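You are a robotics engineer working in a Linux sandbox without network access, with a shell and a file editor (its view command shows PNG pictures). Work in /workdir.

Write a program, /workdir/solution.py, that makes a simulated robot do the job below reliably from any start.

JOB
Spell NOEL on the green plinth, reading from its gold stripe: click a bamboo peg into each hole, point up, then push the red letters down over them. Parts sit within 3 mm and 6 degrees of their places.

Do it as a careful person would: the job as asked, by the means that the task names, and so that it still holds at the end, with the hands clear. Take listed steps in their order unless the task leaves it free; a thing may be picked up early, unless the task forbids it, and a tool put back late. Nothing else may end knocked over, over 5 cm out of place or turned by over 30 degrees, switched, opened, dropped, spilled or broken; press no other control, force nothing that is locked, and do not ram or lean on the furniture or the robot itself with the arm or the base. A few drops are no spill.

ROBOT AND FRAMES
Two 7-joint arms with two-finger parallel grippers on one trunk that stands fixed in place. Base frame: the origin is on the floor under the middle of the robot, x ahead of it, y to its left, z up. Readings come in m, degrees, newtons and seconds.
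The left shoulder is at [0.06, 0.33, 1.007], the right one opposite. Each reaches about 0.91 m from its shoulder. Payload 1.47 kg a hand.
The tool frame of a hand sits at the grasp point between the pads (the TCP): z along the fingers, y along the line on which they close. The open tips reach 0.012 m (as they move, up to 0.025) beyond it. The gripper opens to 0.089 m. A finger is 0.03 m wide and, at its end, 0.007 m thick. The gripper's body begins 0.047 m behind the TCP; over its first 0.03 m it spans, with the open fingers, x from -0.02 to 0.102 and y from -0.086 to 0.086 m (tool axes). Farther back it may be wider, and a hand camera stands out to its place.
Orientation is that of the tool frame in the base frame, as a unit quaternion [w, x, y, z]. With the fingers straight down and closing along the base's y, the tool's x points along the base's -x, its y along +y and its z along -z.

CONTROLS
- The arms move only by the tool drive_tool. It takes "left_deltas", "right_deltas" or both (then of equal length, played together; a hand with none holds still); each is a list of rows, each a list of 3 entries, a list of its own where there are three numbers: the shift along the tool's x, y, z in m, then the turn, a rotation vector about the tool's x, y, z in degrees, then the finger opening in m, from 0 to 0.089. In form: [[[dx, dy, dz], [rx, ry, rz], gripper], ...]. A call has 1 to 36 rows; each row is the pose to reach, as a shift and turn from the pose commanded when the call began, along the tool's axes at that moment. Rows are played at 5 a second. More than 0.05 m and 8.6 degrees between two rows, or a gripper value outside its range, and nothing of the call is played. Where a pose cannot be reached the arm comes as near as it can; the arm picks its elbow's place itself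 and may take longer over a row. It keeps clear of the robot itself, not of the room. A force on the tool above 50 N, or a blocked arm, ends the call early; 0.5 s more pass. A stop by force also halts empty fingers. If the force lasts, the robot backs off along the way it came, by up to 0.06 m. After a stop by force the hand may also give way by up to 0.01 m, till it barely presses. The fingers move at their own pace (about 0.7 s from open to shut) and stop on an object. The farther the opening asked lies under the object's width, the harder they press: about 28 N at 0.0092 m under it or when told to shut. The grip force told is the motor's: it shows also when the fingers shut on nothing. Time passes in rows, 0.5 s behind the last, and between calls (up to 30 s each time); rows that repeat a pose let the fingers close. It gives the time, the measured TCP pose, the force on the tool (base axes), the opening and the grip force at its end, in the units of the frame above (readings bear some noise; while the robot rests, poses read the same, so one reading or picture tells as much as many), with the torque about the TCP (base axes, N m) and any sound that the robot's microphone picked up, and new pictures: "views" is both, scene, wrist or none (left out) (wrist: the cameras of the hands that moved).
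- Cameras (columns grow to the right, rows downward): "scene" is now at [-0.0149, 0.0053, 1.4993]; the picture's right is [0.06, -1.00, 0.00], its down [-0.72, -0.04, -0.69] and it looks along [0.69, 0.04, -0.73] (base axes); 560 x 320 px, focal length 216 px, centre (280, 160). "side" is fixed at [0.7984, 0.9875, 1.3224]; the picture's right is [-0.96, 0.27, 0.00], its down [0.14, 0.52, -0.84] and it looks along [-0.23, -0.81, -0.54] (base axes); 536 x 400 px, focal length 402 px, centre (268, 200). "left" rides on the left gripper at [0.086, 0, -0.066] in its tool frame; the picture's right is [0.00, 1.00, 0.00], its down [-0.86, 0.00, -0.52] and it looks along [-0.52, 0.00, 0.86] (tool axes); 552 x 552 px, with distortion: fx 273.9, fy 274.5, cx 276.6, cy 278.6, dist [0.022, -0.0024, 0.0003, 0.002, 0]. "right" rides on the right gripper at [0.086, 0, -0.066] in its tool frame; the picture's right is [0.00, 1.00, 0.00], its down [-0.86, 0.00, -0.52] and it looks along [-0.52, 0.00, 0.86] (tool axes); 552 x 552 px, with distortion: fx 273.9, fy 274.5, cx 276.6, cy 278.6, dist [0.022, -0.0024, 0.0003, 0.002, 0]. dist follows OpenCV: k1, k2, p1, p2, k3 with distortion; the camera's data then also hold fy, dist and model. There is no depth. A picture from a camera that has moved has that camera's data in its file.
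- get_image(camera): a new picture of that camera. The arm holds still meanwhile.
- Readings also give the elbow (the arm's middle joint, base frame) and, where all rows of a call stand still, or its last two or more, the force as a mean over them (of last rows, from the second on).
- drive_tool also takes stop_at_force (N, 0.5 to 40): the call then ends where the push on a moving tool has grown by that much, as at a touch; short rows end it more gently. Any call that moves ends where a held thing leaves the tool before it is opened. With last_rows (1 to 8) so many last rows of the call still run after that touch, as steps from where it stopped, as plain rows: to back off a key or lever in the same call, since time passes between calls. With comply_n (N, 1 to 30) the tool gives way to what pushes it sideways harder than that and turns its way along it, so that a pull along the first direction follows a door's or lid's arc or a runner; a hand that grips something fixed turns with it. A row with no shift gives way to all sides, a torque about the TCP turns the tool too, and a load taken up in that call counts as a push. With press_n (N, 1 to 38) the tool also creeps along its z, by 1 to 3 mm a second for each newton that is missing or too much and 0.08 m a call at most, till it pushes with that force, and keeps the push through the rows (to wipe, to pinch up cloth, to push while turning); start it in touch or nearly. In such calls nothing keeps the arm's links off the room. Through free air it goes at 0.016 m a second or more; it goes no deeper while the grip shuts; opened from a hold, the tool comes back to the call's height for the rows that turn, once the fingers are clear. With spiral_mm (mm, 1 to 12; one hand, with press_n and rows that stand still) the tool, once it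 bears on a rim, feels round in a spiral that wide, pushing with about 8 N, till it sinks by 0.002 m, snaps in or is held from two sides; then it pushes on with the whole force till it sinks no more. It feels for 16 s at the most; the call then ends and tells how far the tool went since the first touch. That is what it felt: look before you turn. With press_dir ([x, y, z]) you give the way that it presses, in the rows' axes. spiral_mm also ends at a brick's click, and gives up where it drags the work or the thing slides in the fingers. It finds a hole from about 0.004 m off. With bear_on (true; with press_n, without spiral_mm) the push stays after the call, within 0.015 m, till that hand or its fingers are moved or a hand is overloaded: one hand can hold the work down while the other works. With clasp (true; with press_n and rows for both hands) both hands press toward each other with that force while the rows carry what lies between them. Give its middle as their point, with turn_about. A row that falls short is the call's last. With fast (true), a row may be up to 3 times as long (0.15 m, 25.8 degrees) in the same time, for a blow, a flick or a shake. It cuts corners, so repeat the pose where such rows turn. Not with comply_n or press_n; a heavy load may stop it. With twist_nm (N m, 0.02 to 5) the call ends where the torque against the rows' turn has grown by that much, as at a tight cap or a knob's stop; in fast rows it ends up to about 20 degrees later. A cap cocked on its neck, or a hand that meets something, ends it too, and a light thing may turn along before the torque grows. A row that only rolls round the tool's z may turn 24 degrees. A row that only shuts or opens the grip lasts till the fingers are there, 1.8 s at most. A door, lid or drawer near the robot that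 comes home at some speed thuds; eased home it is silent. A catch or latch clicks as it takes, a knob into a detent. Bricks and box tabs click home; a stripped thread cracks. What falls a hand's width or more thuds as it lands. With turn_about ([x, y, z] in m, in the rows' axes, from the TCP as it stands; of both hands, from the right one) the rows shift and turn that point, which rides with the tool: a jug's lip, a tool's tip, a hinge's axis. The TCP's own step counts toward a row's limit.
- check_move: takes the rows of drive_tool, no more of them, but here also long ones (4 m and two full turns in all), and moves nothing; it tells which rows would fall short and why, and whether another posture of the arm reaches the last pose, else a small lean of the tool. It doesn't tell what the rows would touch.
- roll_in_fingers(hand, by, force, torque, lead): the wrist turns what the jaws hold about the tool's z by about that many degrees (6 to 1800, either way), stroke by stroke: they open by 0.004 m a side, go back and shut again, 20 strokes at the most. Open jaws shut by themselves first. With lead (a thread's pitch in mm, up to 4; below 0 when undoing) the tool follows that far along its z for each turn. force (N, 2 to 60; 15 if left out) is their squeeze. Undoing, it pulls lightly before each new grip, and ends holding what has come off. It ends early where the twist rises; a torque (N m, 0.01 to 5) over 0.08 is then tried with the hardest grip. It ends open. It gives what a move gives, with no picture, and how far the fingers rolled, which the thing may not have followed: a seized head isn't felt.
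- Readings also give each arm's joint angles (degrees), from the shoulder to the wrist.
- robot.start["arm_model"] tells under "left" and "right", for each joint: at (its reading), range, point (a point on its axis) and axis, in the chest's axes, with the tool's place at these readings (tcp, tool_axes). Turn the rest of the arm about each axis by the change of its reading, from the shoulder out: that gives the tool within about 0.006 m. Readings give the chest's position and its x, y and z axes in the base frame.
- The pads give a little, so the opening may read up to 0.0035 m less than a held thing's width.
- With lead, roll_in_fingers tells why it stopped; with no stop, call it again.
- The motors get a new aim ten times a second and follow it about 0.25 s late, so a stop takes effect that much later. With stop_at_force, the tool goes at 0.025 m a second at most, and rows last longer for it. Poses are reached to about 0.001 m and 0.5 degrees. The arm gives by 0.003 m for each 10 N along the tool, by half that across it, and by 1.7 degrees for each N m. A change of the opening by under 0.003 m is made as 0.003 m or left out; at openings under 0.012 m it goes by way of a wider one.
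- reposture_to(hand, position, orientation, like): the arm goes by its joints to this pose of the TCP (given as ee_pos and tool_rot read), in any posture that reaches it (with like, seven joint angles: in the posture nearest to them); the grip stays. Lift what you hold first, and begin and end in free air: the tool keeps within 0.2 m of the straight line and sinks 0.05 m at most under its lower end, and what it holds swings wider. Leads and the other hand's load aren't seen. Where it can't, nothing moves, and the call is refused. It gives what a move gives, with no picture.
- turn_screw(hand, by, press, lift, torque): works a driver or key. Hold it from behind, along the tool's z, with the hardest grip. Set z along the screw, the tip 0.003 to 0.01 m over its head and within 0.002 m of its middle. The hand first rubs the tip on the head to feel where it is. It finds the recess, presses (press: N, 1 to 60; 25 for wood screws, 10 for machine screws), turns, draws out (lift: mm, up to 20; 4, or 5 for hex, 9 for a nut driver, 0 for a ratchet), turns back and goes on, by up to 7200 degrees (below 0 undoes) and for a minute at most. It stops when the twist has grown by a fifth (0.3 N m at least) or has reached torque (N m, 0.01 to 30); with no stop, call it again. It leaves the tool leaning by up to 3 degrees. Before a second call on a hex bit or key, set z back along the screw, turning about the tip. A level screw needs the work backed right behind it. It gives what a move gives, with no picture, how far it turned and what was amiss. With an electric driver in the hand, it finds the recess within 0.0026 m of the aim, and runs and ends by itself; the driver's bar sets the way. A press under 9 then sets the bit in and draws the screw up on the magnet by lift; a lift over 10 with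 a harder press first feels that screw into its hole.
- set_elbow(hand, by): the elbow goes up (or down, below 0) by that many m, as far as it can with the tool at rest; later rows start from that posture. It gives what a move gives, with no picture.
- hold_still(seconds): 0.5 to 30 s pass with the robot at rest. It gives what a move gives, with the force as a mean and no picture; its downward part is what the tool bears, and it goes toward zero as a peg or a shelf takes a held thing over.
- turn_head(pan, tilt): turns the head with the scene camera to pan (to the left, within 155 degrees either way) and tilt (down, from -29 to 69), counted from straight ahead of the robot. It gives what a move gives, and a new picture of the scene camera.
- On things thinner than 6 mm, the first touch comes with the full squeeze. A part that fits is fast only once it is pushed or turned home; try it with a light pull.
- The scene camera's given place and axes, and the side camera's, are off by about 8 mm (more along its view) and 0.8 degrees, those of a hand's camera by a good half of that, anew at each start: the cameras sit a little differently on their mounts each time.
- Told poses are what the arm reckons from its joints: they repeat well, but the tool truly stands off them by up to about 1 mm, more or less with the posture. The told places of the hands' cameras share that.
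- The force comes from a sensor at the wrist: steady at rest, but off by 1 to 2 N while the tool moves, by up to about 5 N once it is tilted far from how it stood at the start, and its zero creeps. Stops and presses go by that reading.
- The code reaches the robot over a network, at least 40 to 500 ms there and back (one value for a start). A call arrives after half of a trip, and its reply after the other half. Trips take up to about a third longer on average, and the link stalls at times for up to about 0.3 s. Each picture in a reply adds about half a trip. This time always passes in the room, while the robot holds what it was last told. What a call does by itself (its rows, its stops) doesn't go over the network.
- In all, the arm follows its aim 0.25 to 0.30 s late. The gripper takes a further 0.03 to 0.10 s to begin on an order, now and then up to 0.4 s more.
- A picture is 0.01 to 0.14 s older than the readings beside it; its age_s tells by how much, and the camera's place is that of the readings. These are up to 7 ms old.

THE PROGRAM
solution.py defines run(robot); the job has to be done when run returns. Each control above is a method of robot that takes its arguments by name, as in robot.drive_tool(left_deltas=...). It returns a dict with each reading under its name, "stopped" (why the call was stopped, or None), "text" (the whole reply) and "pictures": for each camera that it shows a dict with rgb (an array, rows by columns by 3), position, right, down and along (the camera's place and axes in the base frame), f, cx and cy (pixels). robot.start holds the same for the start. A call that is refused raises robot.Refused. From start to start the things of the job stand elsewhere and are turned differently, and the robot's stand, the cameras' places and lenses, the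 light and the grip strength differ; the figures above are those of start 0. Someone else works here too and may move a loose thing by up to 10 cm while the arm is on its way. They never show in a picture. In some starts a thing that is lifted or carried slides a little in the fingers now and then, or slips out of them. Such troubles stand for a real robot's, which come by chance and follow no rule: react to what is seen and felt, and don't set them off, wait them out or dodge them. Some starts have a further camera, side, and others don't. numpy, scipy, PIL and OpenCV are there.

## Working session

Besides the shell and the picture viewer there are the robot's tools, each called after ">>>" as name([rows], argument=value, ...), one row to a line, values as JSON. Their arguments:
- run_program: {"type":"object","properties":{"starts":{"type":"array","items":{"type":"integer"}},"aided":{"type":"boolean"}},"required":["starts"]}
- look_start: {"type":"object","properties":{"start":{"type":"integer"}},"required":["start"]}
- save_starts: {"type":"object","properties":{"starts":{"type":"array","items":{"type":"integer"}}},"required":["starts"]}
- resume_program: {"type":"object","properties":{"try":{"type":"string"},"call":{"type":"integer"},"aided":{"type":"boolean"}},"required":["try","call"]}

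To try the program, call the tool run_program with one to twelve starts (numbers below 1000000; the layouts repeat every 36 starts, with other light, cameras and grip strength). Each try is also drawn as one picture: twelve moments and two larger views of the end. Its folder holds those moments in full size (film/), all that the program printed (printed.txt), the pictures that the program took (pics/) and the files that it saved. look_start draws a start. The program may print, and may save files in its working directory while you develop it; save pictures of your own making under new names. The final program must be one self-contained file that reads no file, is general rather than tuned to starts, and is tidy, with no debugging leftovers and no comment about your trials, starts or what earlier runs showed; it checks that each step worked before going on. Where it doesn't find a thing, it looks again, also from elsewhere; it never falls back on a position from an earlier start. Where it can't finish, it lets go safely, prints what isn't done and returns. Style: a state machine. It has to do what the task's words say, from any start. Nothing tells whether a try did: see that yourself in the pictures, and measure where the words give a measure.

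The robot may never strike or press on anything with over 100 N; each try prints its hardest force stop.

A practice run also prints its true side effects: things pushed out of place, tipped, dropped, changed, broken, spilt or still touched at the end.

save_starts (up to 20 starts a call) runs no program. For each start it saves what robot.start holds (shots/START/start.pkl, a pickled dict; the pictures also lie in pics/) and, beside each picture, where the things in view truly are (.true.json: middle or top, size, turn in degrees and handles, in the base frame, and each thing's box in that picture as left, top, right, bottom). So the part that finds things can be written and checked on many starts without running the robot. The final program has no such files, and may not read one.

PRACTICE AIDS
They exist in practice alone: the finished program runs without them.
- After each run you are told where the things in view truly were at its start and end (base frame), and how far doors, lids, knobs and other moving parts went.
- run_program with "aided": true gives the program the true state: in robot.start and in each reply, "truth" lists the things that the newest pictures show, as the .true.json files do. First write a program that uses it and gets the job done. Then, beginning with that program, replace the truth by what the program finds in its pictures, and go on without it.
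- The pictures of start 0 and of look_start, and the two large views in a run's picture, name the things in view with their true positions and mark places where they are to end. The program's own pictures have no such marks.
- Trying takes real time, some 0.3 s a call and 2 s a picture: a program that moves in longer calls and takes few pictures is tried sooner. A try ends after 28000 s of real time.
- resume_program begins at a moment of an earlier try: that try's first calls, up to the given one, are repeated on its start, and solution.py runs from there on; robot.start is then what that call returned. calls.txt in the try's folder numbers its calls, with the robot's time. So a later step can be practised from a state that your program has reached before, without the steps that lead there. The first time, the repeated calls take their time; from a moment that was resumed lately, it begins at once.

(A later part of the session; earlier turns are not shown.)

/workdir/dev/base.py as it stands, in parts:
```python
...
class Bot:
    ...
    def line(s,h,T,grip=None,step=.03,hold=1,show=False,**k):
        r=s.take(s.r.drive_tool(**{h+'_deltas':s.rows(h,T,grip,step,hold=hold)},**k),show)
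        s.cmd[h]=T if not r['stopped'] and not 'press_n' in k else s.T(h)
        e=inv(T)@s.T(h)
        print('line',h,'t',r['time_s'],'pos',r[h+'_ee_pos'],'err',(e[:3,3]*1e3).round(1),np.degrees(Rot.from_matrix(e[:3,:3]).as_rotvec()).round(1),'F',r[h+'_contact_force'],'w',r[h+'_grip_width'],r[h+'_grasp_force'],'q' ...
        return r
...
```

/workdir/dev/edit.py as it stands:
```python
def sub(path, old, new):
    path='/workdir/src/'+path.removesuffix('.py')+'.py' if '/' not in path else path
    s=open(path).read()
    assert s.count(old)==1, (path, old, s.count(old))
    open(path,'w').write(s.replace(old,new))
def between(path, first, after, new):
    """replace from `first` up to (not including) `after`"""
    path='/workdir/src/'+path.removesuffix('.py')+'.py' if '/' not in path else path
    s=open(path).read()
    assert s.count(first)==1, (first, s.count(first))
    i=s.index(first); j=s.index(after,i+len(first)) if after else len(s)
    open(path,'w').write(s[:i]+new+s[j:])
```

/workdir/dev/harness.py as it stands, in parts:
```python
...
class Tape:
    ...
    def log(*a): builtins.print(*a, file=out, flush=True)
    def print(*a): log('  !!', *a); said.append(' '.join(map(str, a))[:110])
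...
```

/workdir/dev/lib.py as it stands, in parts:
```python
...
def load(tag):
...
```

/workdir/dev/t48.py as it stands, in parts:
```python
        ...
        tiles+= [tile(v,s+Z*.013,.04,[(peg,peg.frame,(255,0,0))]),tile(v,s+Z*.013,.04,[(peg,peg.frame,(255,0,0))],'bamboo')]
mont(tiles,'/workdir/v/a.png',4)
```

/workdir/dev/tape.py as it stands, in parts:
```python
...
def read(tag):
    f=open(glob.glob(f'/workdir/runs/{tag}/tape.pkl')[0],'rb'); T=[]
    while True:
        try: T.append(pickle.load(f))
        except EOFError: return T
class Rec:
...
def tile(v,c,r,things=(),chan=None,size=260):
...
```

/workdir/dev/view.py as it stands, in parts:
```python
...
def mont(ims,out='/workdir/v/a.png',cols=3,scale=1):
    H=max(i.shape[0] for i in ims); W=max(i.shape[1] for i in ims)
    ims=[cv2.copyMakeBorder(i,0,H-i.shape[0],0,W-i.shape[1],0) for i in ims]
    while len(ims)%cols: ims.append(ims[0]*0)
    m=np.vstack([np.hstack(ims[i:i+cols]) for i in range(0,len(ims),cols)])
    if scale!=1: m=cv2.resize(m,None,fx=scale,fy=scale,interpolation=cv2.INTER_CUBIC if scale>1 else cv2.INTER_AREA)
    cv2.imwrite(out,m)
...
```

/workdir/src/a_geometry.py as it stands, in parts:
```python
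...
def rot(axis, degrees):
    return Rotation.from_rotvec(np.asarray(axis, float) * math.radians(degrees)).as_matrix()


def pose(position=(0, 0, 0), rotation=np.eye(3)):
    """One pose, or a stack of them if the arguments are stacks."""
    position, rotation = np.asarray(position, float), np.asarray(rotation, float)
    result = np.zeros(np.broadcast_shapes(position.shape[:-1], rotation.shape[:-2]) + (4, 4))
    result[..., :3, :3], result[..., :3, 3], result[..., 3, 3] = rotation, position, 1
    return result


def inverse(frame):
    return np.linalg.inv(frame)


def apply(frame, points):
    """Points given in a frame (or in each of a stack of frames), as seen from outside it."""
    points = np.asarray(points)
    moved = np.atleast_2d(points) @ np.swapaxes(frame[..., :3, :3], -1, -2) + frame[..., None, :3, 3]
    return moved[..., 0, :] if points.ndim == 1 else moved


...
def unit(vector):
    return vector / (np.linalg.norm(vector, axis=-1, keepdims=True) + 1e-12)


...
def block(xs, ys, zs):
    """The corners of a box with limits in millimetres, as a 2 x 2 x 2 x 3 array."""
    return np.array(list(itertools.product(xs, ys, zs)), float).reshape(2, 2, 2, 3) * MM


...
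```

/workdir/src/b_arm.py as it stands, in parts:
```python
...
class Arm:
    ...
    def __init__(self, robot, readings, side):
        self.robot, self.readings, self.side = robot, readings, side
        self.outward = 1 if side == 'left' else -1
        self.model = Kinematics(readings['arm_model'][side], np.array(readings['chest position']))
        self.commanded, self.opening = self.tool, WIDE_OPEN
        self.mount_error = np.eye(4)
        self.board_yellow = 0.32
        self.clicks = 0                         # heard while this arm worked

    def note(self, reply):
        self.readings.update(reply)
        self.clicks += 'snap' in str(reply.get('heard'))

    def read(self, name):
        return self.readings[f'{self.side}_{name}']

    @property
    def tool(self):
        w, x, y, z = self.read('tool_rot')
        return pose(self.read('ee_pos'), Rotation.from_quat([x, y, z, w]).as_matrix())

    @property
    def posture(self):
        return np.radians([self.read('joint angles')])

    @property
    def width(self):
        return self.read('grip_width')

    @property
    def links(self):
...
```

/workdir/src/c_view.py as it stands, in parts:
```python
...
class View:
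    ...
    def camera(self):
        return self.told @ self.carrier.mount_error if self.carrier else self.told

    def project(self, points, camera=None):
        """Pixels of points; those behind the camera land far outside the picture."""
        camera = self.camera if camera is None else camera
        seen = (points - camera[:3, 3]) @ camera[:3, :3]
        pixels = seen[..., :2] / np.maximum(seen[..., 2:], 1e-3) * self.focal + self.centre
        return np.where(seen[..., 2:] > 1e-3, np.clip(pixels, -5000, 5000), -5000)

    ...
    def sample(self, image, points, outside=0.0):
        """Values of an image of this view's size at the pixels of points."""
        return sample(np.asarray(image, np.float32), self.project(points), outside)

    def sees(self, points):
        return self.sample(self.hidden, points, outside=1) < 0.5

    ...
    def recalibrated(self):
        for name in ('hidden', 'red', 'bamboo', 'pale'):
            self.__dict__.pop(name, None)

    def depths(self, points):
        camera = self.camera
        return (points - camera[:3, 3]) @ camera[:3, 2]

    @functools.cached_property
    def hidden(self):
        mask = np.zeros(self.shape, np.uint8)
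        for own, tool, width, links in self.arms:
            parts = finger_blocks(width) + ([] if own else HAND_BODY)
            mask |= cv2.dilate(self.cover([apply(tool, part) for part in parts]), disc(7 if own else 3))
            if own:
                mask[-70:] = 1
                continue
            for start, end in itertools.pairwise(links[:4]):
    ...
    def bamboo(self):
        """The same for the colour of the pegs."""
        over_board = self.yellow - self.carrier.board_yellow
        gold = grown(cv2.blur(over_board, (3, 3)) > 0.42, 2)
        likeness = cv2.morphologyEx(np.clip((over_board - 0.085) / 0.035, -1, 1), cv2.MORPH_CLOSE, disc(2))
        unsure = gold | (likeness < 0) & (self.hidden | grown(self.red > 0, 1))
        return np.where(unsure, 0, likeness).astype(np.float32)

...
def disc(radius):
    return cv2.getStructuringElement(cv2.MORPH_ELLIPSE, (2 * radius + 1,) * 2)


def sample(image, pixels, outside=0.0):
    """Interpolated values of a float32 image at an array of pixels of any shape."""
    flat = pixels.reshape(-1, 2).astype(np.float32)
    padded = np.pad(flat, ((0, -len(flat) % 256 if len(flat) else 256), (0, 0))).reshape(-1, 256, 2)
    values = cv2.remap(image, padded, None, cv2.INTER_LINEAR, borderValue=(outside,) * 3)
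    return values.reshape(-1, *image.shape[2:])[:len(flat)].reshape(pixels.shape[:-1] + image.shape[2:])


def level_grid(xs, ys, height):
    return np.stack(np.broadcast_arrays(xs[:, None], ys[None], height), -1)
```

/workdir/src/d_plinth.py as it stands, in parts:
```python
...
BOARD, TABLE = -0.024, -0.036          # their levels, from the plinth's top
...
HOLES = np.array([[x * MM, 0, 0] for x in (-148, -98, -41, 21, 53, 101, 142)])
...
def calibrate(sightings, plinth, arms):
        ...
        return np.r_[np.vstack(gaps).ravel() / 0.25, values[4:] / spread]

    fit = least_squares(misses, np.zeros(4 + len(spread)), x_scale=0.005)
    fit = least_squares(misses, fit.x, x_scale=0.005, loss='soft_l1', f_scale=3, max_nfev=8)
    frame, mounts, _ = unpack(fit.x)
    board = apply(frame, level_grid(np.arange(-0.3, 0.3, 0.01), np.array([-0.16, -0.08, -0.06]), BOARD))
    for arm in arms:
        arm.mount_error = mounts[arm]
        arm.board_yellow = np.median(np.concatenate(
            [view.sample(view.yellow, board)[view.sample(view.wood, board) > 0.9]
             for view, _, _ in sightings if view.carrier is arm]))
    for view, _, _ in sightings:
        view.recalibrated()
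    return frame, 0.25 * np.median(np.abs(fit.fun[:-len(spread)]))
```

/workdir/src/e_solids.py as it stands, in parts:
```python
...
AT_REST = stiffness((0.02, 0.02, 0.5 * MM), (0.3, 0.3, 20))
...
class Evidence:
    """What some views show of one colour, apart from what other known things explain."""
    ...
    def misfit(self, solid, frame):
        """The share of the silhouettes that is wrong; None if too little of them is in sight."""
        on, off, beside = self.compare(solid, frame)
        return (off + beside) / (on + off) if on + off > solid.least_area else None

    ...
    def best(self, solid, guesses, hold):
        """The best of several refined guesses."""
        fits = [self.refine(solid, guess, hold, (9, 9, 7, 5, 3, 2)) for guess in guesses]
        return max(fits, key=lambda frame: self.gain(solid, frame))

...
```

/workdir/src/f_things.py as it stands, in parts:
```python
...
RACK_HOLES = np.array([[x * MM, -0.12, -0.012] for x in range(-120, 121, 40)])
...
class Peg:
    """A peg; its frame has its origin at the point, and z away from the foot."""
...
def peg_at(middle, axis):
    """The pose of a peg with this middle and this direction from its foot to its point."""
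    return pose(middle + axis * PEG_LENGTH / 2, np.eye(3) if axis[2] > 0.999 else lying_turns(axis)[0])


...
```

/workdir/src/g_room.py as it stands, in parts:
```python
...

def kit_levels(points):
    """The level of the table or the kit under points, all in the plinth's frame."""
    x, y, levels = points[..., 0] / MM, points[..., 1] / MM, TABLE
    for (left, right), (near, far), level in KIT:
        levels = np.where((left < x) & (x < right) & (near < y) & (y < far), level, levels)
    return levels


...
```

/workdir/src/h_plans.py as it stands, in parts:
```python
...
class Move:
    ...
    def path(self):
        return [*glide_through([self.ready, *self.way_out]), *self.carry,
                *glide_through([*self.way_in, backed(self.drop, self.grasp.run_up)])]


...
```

```bash
cd /workdir && cat dev/t34.py; grep -A200 "FORCED" runs/025_start3/log.txt | grep -v locate_ | head -40 | cut -c1-150 | tr '\n' ';'; echo; grep -B8 "point down" runs/025_start{7,11,16}/log.txt | cut -d/ -f3 | cut -c9-150
```

```text
from tape import *
np.set_printoptions(linewidth=200,suppress=True,precision=3)
import re
def windows(tag):
    L=open(f'runs/{tag}/log.txt').read(); ev=re.findall(r'^\d+s \[(\d+)\] (\w+)',L,re.M)
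    return [(int(a[0]),int(b[0])) for a,b in zip(ev,ev[1:]) if a[1]=='FIND_PEGS' and int(b[0])>int(a[0])]
def test(tag,most=6):
    W=windows(tag)
    if not W: return
    W=W[:most]; R=Rec(tag,W[-1][1]); P=R.P
    for k,(a,b) in enumerate(W):
        lo=W[k-1][0] if k and W[k-1][1]==a else a
        views=[v for n,v in R.V.items() if lo<n<=b]
        if len(views)<3: continue
        tr={tuple(np.round(t['centre'],2)):t for v in views for t in v.truth if t['name']=='bamboo peg'}.values()
        known=[]; loose=[]
        for t in tr:
            c=apply(inverse(P),t['centre'])
            if t['tilt']<10 and np.linalg.norm(HOLES[:,:2]-c[:2],axis=1).min()<.005: known.append(Peg(pose(t['centre']+Z*.019),P[2,3]))
            elif t['tilt']<10 and np.linalg.norm(RACK_HOLES[:,:2]-c[:2],axis=1).min()<.005: known.append(Peg(pose(t['centre']+Z*.019),P[2,3]-.012))
            else: loose.append(t)
        t0=time.time(); found,leads=find_pegs(views,known,P); ev=Evidence(views,'bamboo',[(p,p.frame) for p in known])
        def err(c):
            if not loose: return 'ghost %s'%(apply(inverse(P),c)*1e3).round()
            t=min(loose,key=lambda t:np.linalg.norm(c-t['centre'])); e=(c-t['centre'])*1e3
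            return f"OK{e.round(1)} {t['tilt']}/{t.get('yaw')}" if np.linalg.norm(e)<15 else 'ghost %s'%(apply(inverse(P),c)*1e3).round()
        print(tag,a,len(views),'loose',len(loose),'%.1fs'%(time.time()-t0),'FOUND',[f"{err(apply(p.frame,p.foot/2))} me {slant_of(p.frame[:3,2]):.0f}/{heading_of(p.frame[:3,2]):.0f} mf {ev.misfit(p,p.frame):.3f} lead {[round(float(point_lead(v,p)),2) for v in views]}" for p in found],'LEADS',[err(c)[:24] for c in leads[:3]],len(leads),flush=True)
if __name__=='__main__':
    for pat in sys.argv[2:]:
        for d in sorted(glob.glob('runs/'+pat)): test(os.path.basename(d),int(sys.argv[1]))
  !! FORCED DROP peg 13 19;  !! CARRY: forced drop;81s [40] RECOVER;81s [40] PUT_AWAY;81s [40] CHOOSE;81s [40] FIND_PEGS;97s [49] CHOOSE;97s [49] FIND_PEGS;125s [61] CHOOSE;125s [61] FIND_PEGS;148s [71] CHOOSE;148s [71] FIND_PEGS;177s [83] CHOOSE;177s [83] FIND_PEGS;202s [93] CHOOSE;202s [93] FIND_PEGS;230s [105] CHOOSE;230s [105] FIND_PEGS;252s [114] CHOOSE;252s [114] FIND_PEGS;280s [126] CHOOSE;280s [126] FIND_PEGS;300s [134] CHOOSE;300s [134] FIND_PEGS;322s [144] CHOOSE;322s [144] FIND_PEGS;344s [154] CHOOSE;344s [154] FIND_PEGS;372s [166] CHOOSE;372s [166] FIND_PEGS;372s [166] CHOOSE;    MOVE peg left 15/-118 > 15/-130 from [-80.0, -120.0, 14.0] to [-148.0, 0.0, 26.0] lean 0 rows 4;372s [166] APPROACH;    measure peg misfit 0.301 err [0.3, 0.7, 1.5] tilt 0/0;376s [170] GRIP;    w 8.0;380s [172] CARRY;383s [173] CHECK_GRIP;383s [173] AIM_PEG;    aimed err [0.4, 0.8, 2.0] tilt 0/1;
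    locate_hole [0.6, -0.6, 0.0] 0.860
    aimed err [2.9, 4.5, -0.1] tilt 0
382s [216] ENTER_HOLE
    [218] drive_tool {'stopped': 'row 8 (right hand): the force on the tool changed by as much as was asked; the '}
    depth -11.5   tool 43 err [4.3, 6.3, 2.7] tilt 0
402s [226] AIM_PEG
    locate_end [1.5, -1.6, -1.0] 0.866
    locate_end [1.4, -1.8, -2.8] 0.879
  !! The peg is held point down.

435s [258] GRIP
    [260] drive_tool {'stopped': 'row 6 (left hand): the force on the tool changed by as much as was asked; the c'}
    w 7.9
442s [261] CARRY
448s [262] CHECK_GRIP
448s [262] AIM_PEG
    locate_end [1.0, -0.3, 1.7] 0.869
    locate_end [0.1, -0.4, -0.4] 0.911
  !! The peg is held point down.

    measure peg misfit 0.088 err [-0.7, 0.6, 0.2] tilt 0
220s [121] GRIP
    w 8.0
225s [123] CARRY
227s [124] CHECK_GRIP
227s [124] AIM_PEG
    locate_end [-0.2, 0.3, 0.3] 0.917
    locate_end [1.3, -0.2, -1.5] 0.972
  !! The peg is held point down.
```

```bash
cd /workdir/dev && cat > t50.py <<'EOF'
from tape import *
tiles=[]
for tag,n in(('025_start7',227),('025_start11',263),('025_start16',125)):
    R=Rec(tag,n); v=R.V[n]; v.recalibrated(); tool=v.tools[R.arms.index(v.carrier)]
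    t=min((t for t in v.truth if t['name']=='bamboo peg'),key=lambda t:np.linalg.norm(t['centre']-tool[:3,3])); print({k:t[k] for k in t if k not in('box',)})
    tiles.append(tile(v,np.array(t['centre'])-Z*.012,.025))
for tag,ns,c in(('025_start3',(43,46,49,52,57,61),[.579,.167,.756]),('025_start0',None,[0.662, -0.009, 0.756])):
    R=Rec(tag,290); c=np.array(c)
    vs=[v for n,v in R.V.items() if (n>40 if ns else n>232) and v.sees(c[None])[0]][:3 if ns else 3]
    for v in vs: v.recalibrated(); tiles.append(tile(v,c,.05))
    for v in vs: tiles.append(tile(v,c,.05,chan='bamboo'))
mont(tiles,'/workdir/v/a.png',3)
EOF
python t50.py
```

```text
{'name': 'bamboo peg', 'centre': [0.641, 0.121, 0.804], 'size': [0.008, 0.008, 0.038], 'yaw': 115.0, 'tilt': 41, 'foot_top_z': [0.786, 0.822]}
{'name': 'bamboo peg', 'centre': [0.695, 0.027, 0.809], 'size': [0.008, 0.008, 0.038], 'yaw': -159.0, 'tilt': 1, 'foot_top_z': [0.79, 0.828]}
{'name': 'bamboo peg', 'centre': [0.646, 0.221, 0.807], 'size': [0.008, 0.008, 0.038], 'yaw': -86.0, 'tilt': 0, 'foot_top_z': [0.788, 0.826]}
```

View /workdir/v/a.png

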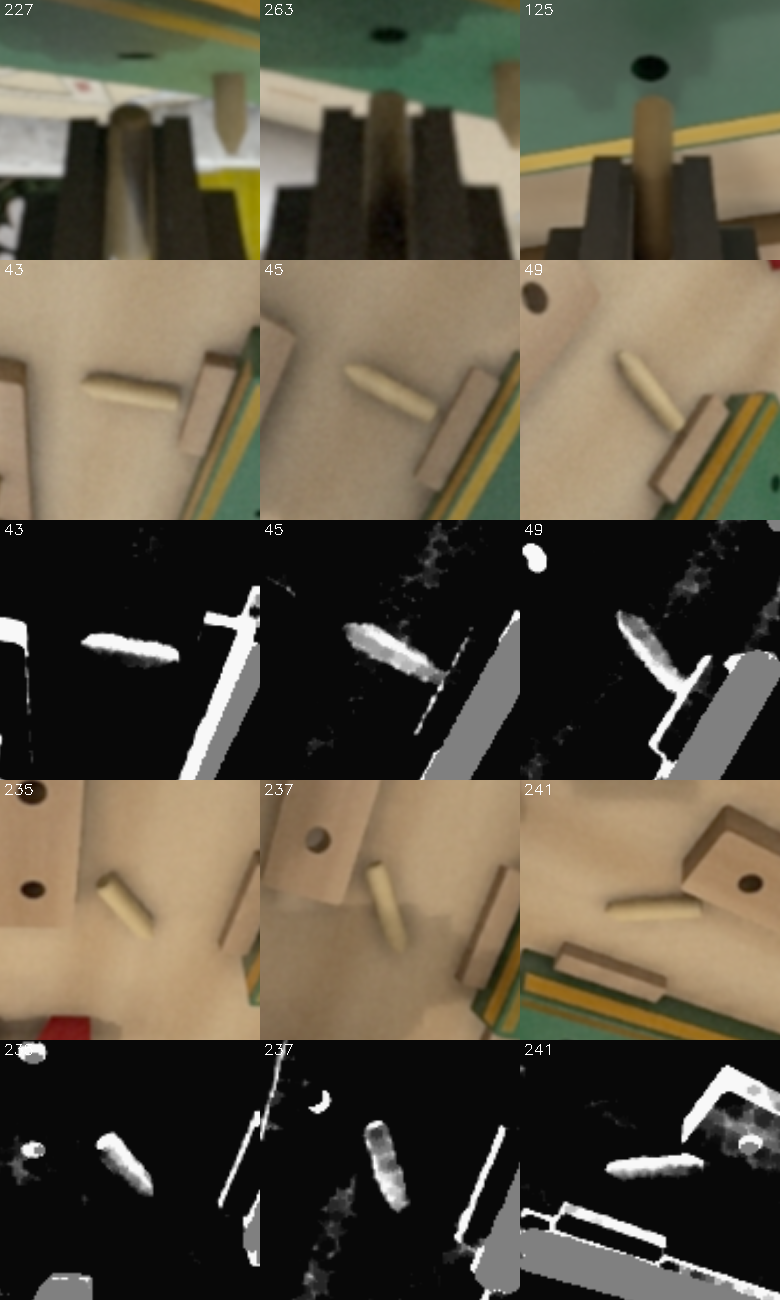

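```bash
cd /workdir/dev && cat > t51.py <<'EOF'
from tape import *
R=Rec('025_start4',40); g=apply(R.P,level_grid(np.arange(-.22,.22,.0004),np.arange(.08,-.2,-.0004),-.012).transpose(1,0,2))
ims=[]
for v in list(R.V.values())[:12]:
    if v.camera[2,2]<-.85: ims.append(np.where(v.sees(g)[...,None],sample(v.rgb,v.project(g)),np.nan))
print(len(ims)); im=np.nan_to_num(np.nanmedian(ims,0)); im=(255*(im.clip(0,255)/255)**.7)[:,:,::-1].astype(np.uint8).copy()
for x in range(-200,201,20): cv2.line(im,(int((x+220)*2.5),0),(int((x+220)*2.5),12 if x%100 else 30),(255,0,0))
for y in range(-180,81,20): cv2.line(im,(0,int((80-y)*2.5)),(12 if y%100 else 30,int((80-y)*2.5)),(255,0,0))
cv2.imwrite('/workdir/v/a.png',im)
EOF
python t51.py 2>/dev/null; python -c "import matplotlib; print(matplotlib.__version__)"
```

```text
6Traceback (most recent call last):
  File "<string>", line 1, in <module>
    import matplotlib; print(matplotlib.__version__)
    ^^^^^^^^^^^^^^^^^
ModuleNotFoundError: No module named 'matplotlib'
```

View /workdir/v/a.png

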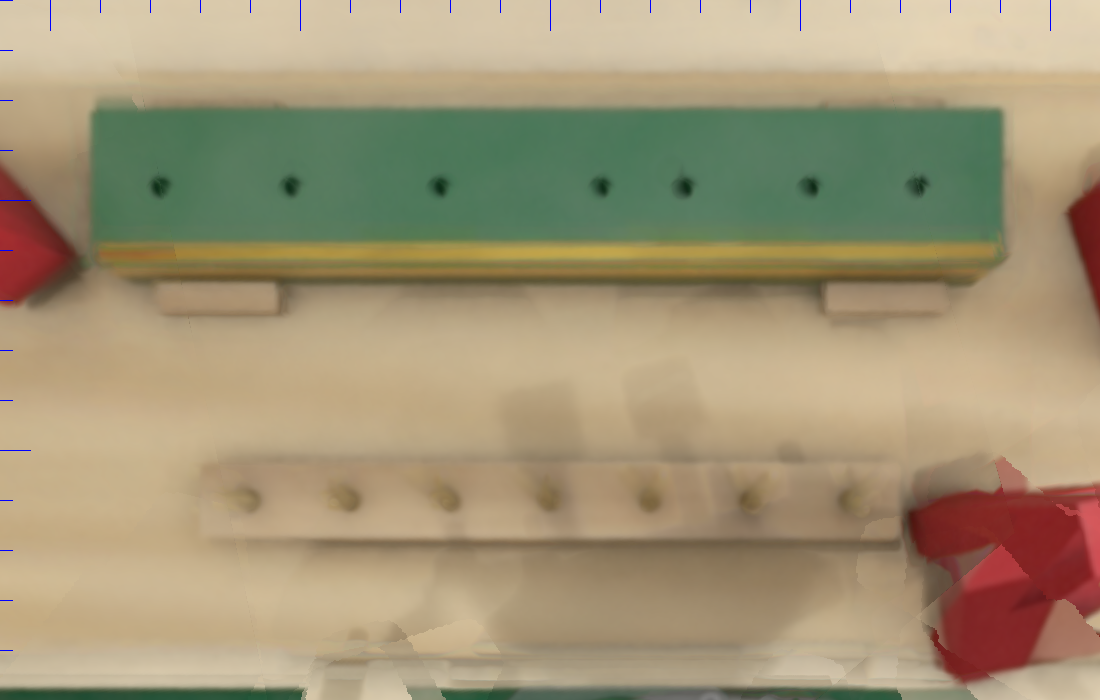

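```bash
cd /workdir/dev && cat > t52.py <<'EOF'
from tape import *
R=Rec('025_start3',170); tiles=[]
class B: pass
def box(xs,ys,zs):
    b=B(); b.pieces=[block(xs,ys,zs).reshape(-1,3)]; return b
H=float(sys.argv[1])
parts=[box(sorted((s*109,s*157)),sorted((t*31.5,t*43.5)),(-24,H)) for s in(1,-1) for t in(1,-1)]+[box(sorted((s*176.5,s*188.5)),(-20,20),(-24,H)) for s in(1,-1)]+[box((-140,140),(-135,-105),(-24,-12))]
for c in([-.18,0,-.015],[.18,0,-.015],[-.14,-.08,-.015]):
    c=apply(R.P,c); vs=[v for v in R.V.values() if v.sees(c[None])[0]]
    loc=lambda v:apply(inverse(R.P),v.camera[:3,3]); k=np.sign(apply(inverse(R.P),c)[0])
    vs.sort(key=lambda v:-(k*unit(loc(v)-apply(inverse(R.P),c))[0]-2*np.linalg.norm(v.camera[:3,3]-c)))
    for v in vs[:3]: tiles.append(tile(v,c,.06,[(p,R.P,(255,0,0)) for p in parts],size=380))
mont(tiles,'/workdir/v/a.png',3)
EOF
python t52.py -14
```

```text
(no output)
```

View /workdir/v/a.png

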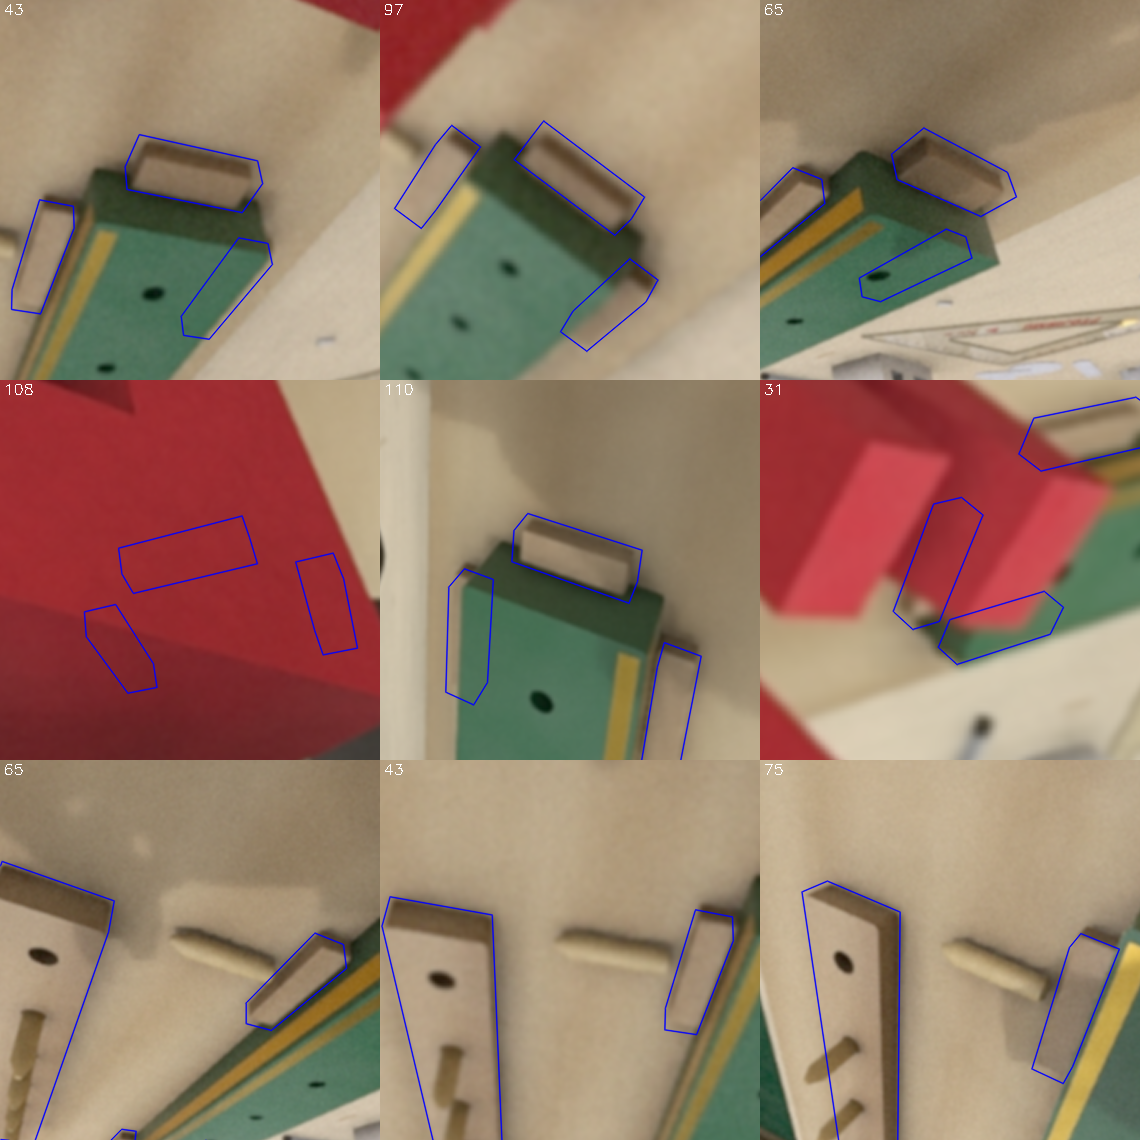

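```bash
cd /workdir/dev && cat > t53.py <<'EOF'
from tape import *
import re
# cache: views with loose pegs (truth), for all runs with peg searches
def windows(tag):
    L=open(f'runs/{tag}/log.txt').read(); ev=re.findall(r'^\d+s \[(\d+)\] (\w+)',L,re.M)
    return [(int(a[0]),int(b[0])) for a,b in zip(ev,ev[1:]) if a[1]=='FIND_PEGS' and int(b[0])>int(a[0])]
out=[]
for d in sorted(glob.glob('runs/01[6-9]*')+glob.glob('runs/02*')):
    tag=os.path.basename(d)
    if not os.path.exists(d+'/log.txt') or not os.path.exists(d+'/tape.pkl'): continue
    W=windows(tag)
    if not W: continue
    try: R=Rec(tag,W[-1][1])
    except Exception as e: print(tag,'skip'); continue
    seen=set(); P=R.P
    for a,b in W:
        views=[v for n,v in R.V.items() if a<n<=b]
        if len(views)<3: continue
        tr=list({tuple(np.round(t['centre'],2)):t for v in views for t in v.truth if t['name']=='bamboo peg'}.values())
        loose=[t for t in tr if not(t['tilt']<10 and np.linalg.norm(np.vstack([HOLES,RACK_HOLES])[:,:2]-apply(inverse(P),t['centre'])[:2],axis=1).min()<.005)]
        key=tuple(sorted(tuple(t['centre']) for t in loose))
        if not loose or sum(k[0]==key for k in seen)>=3: continue
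        seen.add((key,a))
        for v in views:
            v.recalibrated(); v.rgb=v.rgb.astype(np.float16)
        out.append(dict(tag=tag,n=a,views=views,P=P,pegs=tr,loose=loose,board=list(R.V.values())[:12] if 0 else None))
        print(tag,a,[((apply(inverse(P),t['centre'])*1e3).round().tolist(),t['tilt']) for t in loose],flush=True)
    for a in R.arms:
        a.readings={}; board=apply(P,level_grid(np.arange(-0.3,0.3,0.01),np.array([-0.16,-0.08,-0.06]),BOARD))
        S=[(v,sample(np.float32(v.rgb),v.project(board))[v.sample(v.wood,board)>.9]) for v,_,_ in R.S if v.carrier is a]
        a.board_rgb=np.concatenate([s for _,s in S])
pickle.dump(out,open('/tmp/loose.pkl','wb'))
EOF
timeout 570 python t53.py | awk '{k=$1; $2=""; if($0!=p) print; p=$0}' | cut -c1-110; ls -la /tmp/loose.pkl
```

```text
016_start0  [([-269.0, -5.0, -19.0], 90)]
016_start0  [([-300.0, -23.0, -4.0], 180)]
016_start0  [([-283.0, -30.0, -19.0], 90)]
016_start0  [([-278.0, -33.0, -19.0], 90)]
016_start0  [([39.0, -7.0, 5.0], 90)]
016_start1  [([240.0, -82.0, -6.0], 0)]
016_start12  [([147.0, -2.0, 8.0], 4)]
016_start2  [([86.0, 2.0, 4.0], 90)]
016_start21  [([50.0, -5.0, 4.0], 90)]
016_start3  [([-109.0, -11.0, 2.0], 90)]
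016_start3  [([-109.0, -11.0, 2.0], 90), ([-14.0, -9.0, 2.0], 90)]
016_start3  [([-151.0, -8.0, -2.0], 0), ([-114.0, -16.0, 2.0], 90), ([-280.0, -117.0, -22.0], 90), ([-1.0, -12
016_start3  [([-151.0, -6.0, -2.0], 0), ([-115.0, -13.0, 2.0], 90), ([-280.0, -116.0, -22.0], 90), ([17.0, -5.
016_start3  [([-150.0, -6.0, -2.0], 0), ([-114.0, -12.0, 2.0], 90), ([-280.0, -116.0, -22.0], 90), ([19.0, -5.
016_start9  [([95.0, -88.0, -21.0], 90)]
019_start12  [([-240.0, -35.0, -5.0], 0)]
019_start2  [([-322.0, -124.0, -5.0], 0)]
019_start2  [([-322.0, -124.0, -5.0], 0), ([-238.0, -126.0, -5.0], 0)]
019_start34  [([-241.0, 9.0, -5.0], 0)]
019_start34  [([-241.0, 9.0, -5.0], 0), ([-240.0, -80.0, -5.0], 0)]
019_start34  [([-244.0, 32.0, -20.0], 90), ([-226.0, -3.0, -20.0], 90)]
020_start0  [([-146.0, -6.0, 7.0], 0)]
020_start0  [([-149.0, -9.0, 3.0], 1), ([-78.0, -126.0, -4.0], 0), ([-38.0, -126.0, -4.0], 0), ([2.0, -126.0, 
020_start0  [([-146.0, -5.0, 2.0], 1)]
020_start0  [([-148.0, -5.0, 2.0], 1)]
020_start1  [([-88.0, -75.0, -6.0], 0)]
020_start1  [([-97.0, 15.0, 3.0], 90)]
020_start11  [([-130.0, -4.0, 4.0], 90)]
020_start11  [([-173.0, -37.0, -15.0], 75)]
020_start11  [([-174.0, -39.0, -15.0], 75)]
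020_start12  [([46.0, -52.0, -5.0], 0)]
020_start2  [([-104.0, -4.0, 4.0], 90)]
020_start2  [([-66.0, 2.0, 4.0], 90)]
020_start21  [([50.0, -38.0, -5.0], 0)]
020_start3  [([74.0, -43.0, -22.0], 90)]
020_start31  [([-123.0, -111.0, 6.0], 0)]
020_start31  [([-142.0, -18.0, 18.0], 0)]
020_start33  [([-94.0, -6.0, 16.0], 22)]
020_start33  [([-90.0, -15.0, 5.0], 90)]
020_start33  [([-144.0, -5.0, 2.0], 0), ([-94.0, -5.0, 7.0], 0), ([-36.0, -124.0, -4.0], 0), ([4.0, -124.0, -4
020_start33  [([-138.0, -9.0, 2.0], 0), ([-88.0, -9.0, 7.0], 0), ([-31.0, -127.0, -4.0], 0), ([9.0, -127.0, -4
020_start33  [([-138.0, -8.0, 2.0], 0), ([-88.0, -8.0, 1.0], 0), ([-31.0, -127.0, -4.0], 0), ([9.0, -127.0, -4
020_start34  [([138.0, 4.0, 15.0], 20)]
020_start34  [([-139.0, -1.0, -0.0], 0), ([-89.0, -1.0, -0.0], 0), ([-32.0, -2.0, -0.0], 0), ([30.0, -2.0, -0.
020_start34  [([-134.0, -2.0, -0.0], 0), ([-84.0, -3.0, -0.0], 0), ([-27.0, -3.0, -0.0], 0), ([35.0, -4.0, -0.
020_start5  [([-133.0, -67.0, -5.0], 0)]
020_start5  [([-133.0, -68.0, -5.0], 0)]
020_start9  [([-72.0, -89.0, -15.0], 113)]
020_start9  [([47.0, -51.0, -5.0], 0)]
020_start9  [([53.0, 13.0, 4.0], 90)]
023_start2  [([14.0, -40.0, -5.0], 0)]
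023_start2  [([14.0, -40.0, -5.0], 0), ([72.0, -71.0, -20.0], 90)]
023_start21  [([-60.0, 11.0, 4.0], 90)]
025_start0  [([139.0, -82.0, -19.0], 90)]
025_start1  [([-42.0, -83.0, -5.0], 0)]
025_start11  [([38.0, -93.0, -13.0], 66)]
025_start11  [([-251.0, -108.0, -5.0], 0)]
025_start15  [([-144.0, -14.0, 20.0], 0)]
025_start15  [([-146.0, 5.0, 5.0], 90)]
025_start16  [([-40.0, -52.0, -5.0], 0)]
025_start16  [([-320.0, 12.0, -5.0], 0)]
025_start16  [([134.0, -47.0, -5.0], 0)]
025_start3  [([-136.0, -66.0, -22.0], 90)]
025_start6  [([123.0, -92.0, -4.0], 0)]
025_start7  [([60.0, -2.0, 4.0], 90)]
025_start7  [([221.0, -107.0, -20.0], 90)]
-rw-r--r-- 1 agent agent 670869215 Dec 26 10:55 /tmp/loose.pkl
```

```bash
cd /workdir/dev && free -g | head -2; cat > t54.py <<'EOF'
from tape import *
D=pickle.load(open('/tmp/loose.pkl','rb'))
def tframe(t):
    y,ti=np.radians([t['yaw'],t['tilt']])
    return None
tiles=[]; done=set()
for d in D:
    t=d['loose'][0]
    if t['tilt']!=90 or d['tag'] in done or len(d['loose'])>1: continue
    done.add(d['tag']); P=d['P']; c=np.array(t['centre']); im=np.full((260,260,3),255.)
    for v in d['views']:
        rgb=np.float32(v.rgb); L=np.log(rgb.clip(0)+4); ab=np.dstack([L[...,0]-L[...,1],L[...,1]-L[...,2]])
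        B=np.log(v.carrier.board_rgb+4); b0=np.median(np.c_[B[:,0]-B[:,1],B[:,1]-B[:,2]],0)
        def pts(points,col,alpha):
            points=points[v.sees(points)]
            if not len(points): return
            q=sample(ab,v.project(points))-b0; p=np.rint(np.c_[90+q[:,0]*600,190-q[:,1]*500]).astype(int); p=p[(p>=0).all(1)&(p<260).all(1)]
            for x,y in p: im[y,x]+=(np.array(col)-im[y,x])*alpha
        r=np.random.default_rng(0); N=1500
        pts(apply(P,np.c_[r.uniform(-.2,.2,N),r.uniform(-.1,-.05,N),np.full(N,BOARD)]),(160,160,160),.5)
        pts(apply(P,np.c_[r.uniform(-.14,.14,N//2),r.choice([-.108,-.132],N//2),np.full(N//2,-.012)]),(255,0,0),.5)
        if apply(inverse(P),v.camera[:3,3])[1]<-.2: pts(apply(P,np.c_[r.uniform(-.14,.14,N//2),np.full(N//2,-.135),r.uniform(-.021,-.015,N//2)]),(0,170,0),.5)
        ax=rot(Z,t['yaw']+90)@X
        if v.sees(c[None])[0]:
            s=unit(c-v.camera[:3,3]); ac=unit(np.cross(s,ax))
            pts(c+r.uniform(-.012,.012,(200,1))*ax+r.uniform(-.002,.002,(200,1))*ac,(0,0,255),.8)
    im=im.astype(np.uint8); cv2.line(im,(0,190),(259,190),(0,0,0)); cv2.line(im,(90,0),(90,259),(0,0,0)); cv2.line(im,(0,190-42),(259,190-42),(0,200,200)); cv2.putText(im,d['tag'],(3,250),0,.4,(0,0,0)); tiles.append(im)
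mont(tiles[:16],'/workdir/v/a.png',4)
EOF
python t54.py
```

```text
               total        used        free      shared  buff/cache   available
Mem:               3           0           1           0           1           3
```

View /workdir/v/a.png

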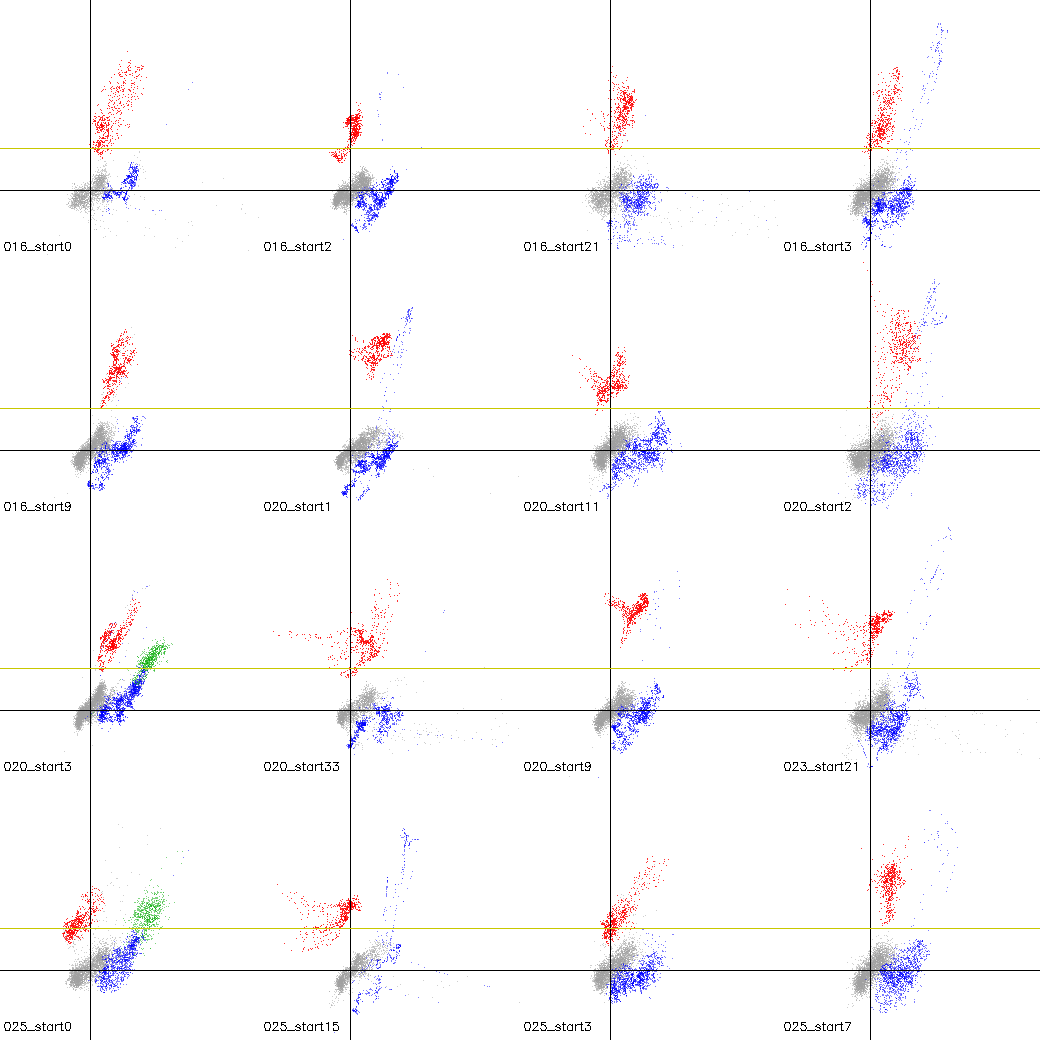

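```bash
cd /workdir/dev && cat > p.py <<'EOF'
from edit import *
sub('b_arm.py',"        self.board_yellow = 0.32\n","        self.board_yellow, self.board_warmth = 0.32, 0.15       # the board's colour in this hand's camera\n")
sub('d_plinth.py','''        arm.board_yellow = np.median(np.concatenate(
            [view.sample(view.yellow, board)[view.sample(view.wood, board) > 0.9]
             for view, _, _ in sightings if view.carrier is arm]))
''','''        arm.board_yellow, arm.board_warmth = np.median(np.vstack(
            [view.sample(np.dstack([view.yellow, view.warmth]), board)[view.sample(view.wood, board) > 0.9]
             for view, _, _ in sightings if view.carrier is arm]), 0)
''')
sub('c_view.py','''    @functools.cached_property
    def red(self):''','''    @property
    def warmth(self):
        """Red against green: bamboo < board < rack, each of them more so in shadow."""
        return np.log((self.rgb[..., 0].clip(0) + 4) / (self.rgb[..., 1].clip(0) + 4))

    @functools.cached_property
    def red(self):''')
sub('c_view.py','''        likeness = cv2.morphologyEx(np.clip((over_board - 0.085) / 0.035, -1, 1), cv2.MORPH_CLOSE, disc(2))
''','''        straw = over_board - K[0] * np.clip(self.warmth - self.carrier.board_warmth, K[1], 0.12)
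        likeness = cv2.morphologyEx(np.clip((straw - K[2]) / K[3], -1, 1), cv2.MORPH_CLOSE, disc(2))
''')
between('g_room.py','KIT = [','def kit_levels','''KIT = [((-370, 370), (-180, 60), BOARD), ((-140, 140), (-135, -105), -0.012),       # board, rack,
       ((-157, -110), (-43, 43), -0.015), ((110, 157), (-43, 43), -0.015),          # the blocks beside
       ((-187, 187), (-18, 18), -0.015), ((-175, 175), (-30, 30), 0.0)]             # the plinth, plinth


''')
EOF
python p.py; cat > t55.py <<'EOF'
from tape import *
import lib
D=pickle.load(open('/tmp/loose.pkl','rb'))
def prep(d):
    for v in d['views']:
        v.rgb=np.float32(v.rgb); v.recalibrated(); B=np.log(v.carrier.board_rgb+4); v.carrier.board_warmth=np.median(B[:,0]-B[:,1])
def unprep(d):
    for v in d['views']:
        v.rgb=np.float16(v.rgb); [v.__dict__.pop(k,None) for k in('hidden','red','bamboo','pale','yellow','green','wood')]
D=[d for d in D if len(d['loose'])==1 and (d['loose'][0]['tilt']>30 or abs(apply(inverse(d['P']),d['loose'][0]['centre'])[1])>.012 )]
if __name__=='__main__':
  Ks=eval(sys.argv[1]); M=[]
  for d in D:
    t=d['loose'][0]
    if t['tilt'] not in(0,90): continue
    row=[]; prep(d)
    for K in Ks:
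        lib.K=K; [v.recalibrated() for v in d['views']]
        known=[Peg(pose(q['centre']+Z*.019),d['P'][2,3]-(.012 if apply(inverse(d['P']),q['centre'])[1]<-.05 else 0)) for q in d['pegs'] if q is not t]
        ev=Evidence(d['views'],'bamboo',[(p,p.frame) for p in known]); p=Peg(None); c=np.array(t['centre']); c[2]=d['P'][2,3]+kit_levels(apply(inverse(d['P']),c))+(.004 if t['tilt'] else .019)
        f=ev.best(p,[peg_at(c,rot(Z,t['yaw']+a)@X) for a in range(0,360,30)] if t['tilt'] else [peg_at(c,Z)],AT_REST)
        m=ev.misfit(p,f); row.append(np.nan if m is None or np.linalg.norm(apply(f,p.foot/2)-c)>.008 else m)
    unprep(d); M.append(row)
    if max(row)>.08: print(d['tag'],d['n'],t['tilt'],np.round(row,2))
  M=np.array(M); print(len(M),np.nanmedian(M,0).round(3),(M<.08).sum(0),(M<.15).sum(0))
EOF
timeout 570 python t55.py '[(0,-.02,.085,.035),(1.5,-.02,.055,.03),(1.5,-.02,.07,.03),(1,-.02,.06,.03),(1.2,-.03,.065,.025)]'
```

```text
016_start1 256 0 [0.15 0.33 0.73 0.15 0.27]
016_start9 140 90 [0.12 0.13 0.16 0.12 0.13]
020_start21 125 0 [0.16 0.17 0.19 0.18 0.17]
020_start21 135 0 [0.13 0.18 0.17 0.16 0.17]
020_start21 148 0 [0.23 0.29 0.29 0.27 0.27]
020_start3 104 90 [0.06 0.13 0.17 0.11 0.12]
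020_start3 117 90 [0.13 0.2  0.25 0.17 0.19]
020_start31 43 0 [0.01 0.03 0.19 0.01 0.02]
023_start2 155 0 [0.08 0.12 0.12 0.1  0.11]
023_start2 169 0 [0.12 0.14 0.15 0.13 0.14]
025_start0 232 90 [0.1 0.  0.  0.  0. ]
025_start0 259 90 [0.43 0.01 0.06 0.02 0.03]
025_start16 106 0 [0.04 0.08 0.07 0.06 0.08]
025_start3 40 90 [0.18 0.01 0.03 0.02 0.02]
025_start3 49 90 [0.13 0.02 0.04 0.04 0.03]
025_start3 61 90 [0.16 0.02 0.04 0.04 0.03]
64 [0.012 0.011 0.019 0.007 0.012] [50 53 52 53 52] [57 58 54 57 58]
```

```bash
cd /workdir/dev && cat > t56.py <<'EOF'
from t55 import *
lib.K=(1,-.02,.06,.03); tiles=[]
for d in D:
    if (d['tag'],d['n']) in eval(sys.argv[1]):
        prep(d); t=d['loose'][0]; c=np.array(t['centre'])
        for v in d['views'][:3]: tiles+=[tile(v,c,.04,size=180),tile(v,c,.04,chan='bamboo',size=180)]
mont(tiles,'/workdir/v/a.png',6)
EOF
python t56.py "[('016_start1',256),('016_start9',140),('020_start21',148),('020_start3',117),('023_start2',169),('025_start0',259)]"
```

```text
(no output)
```

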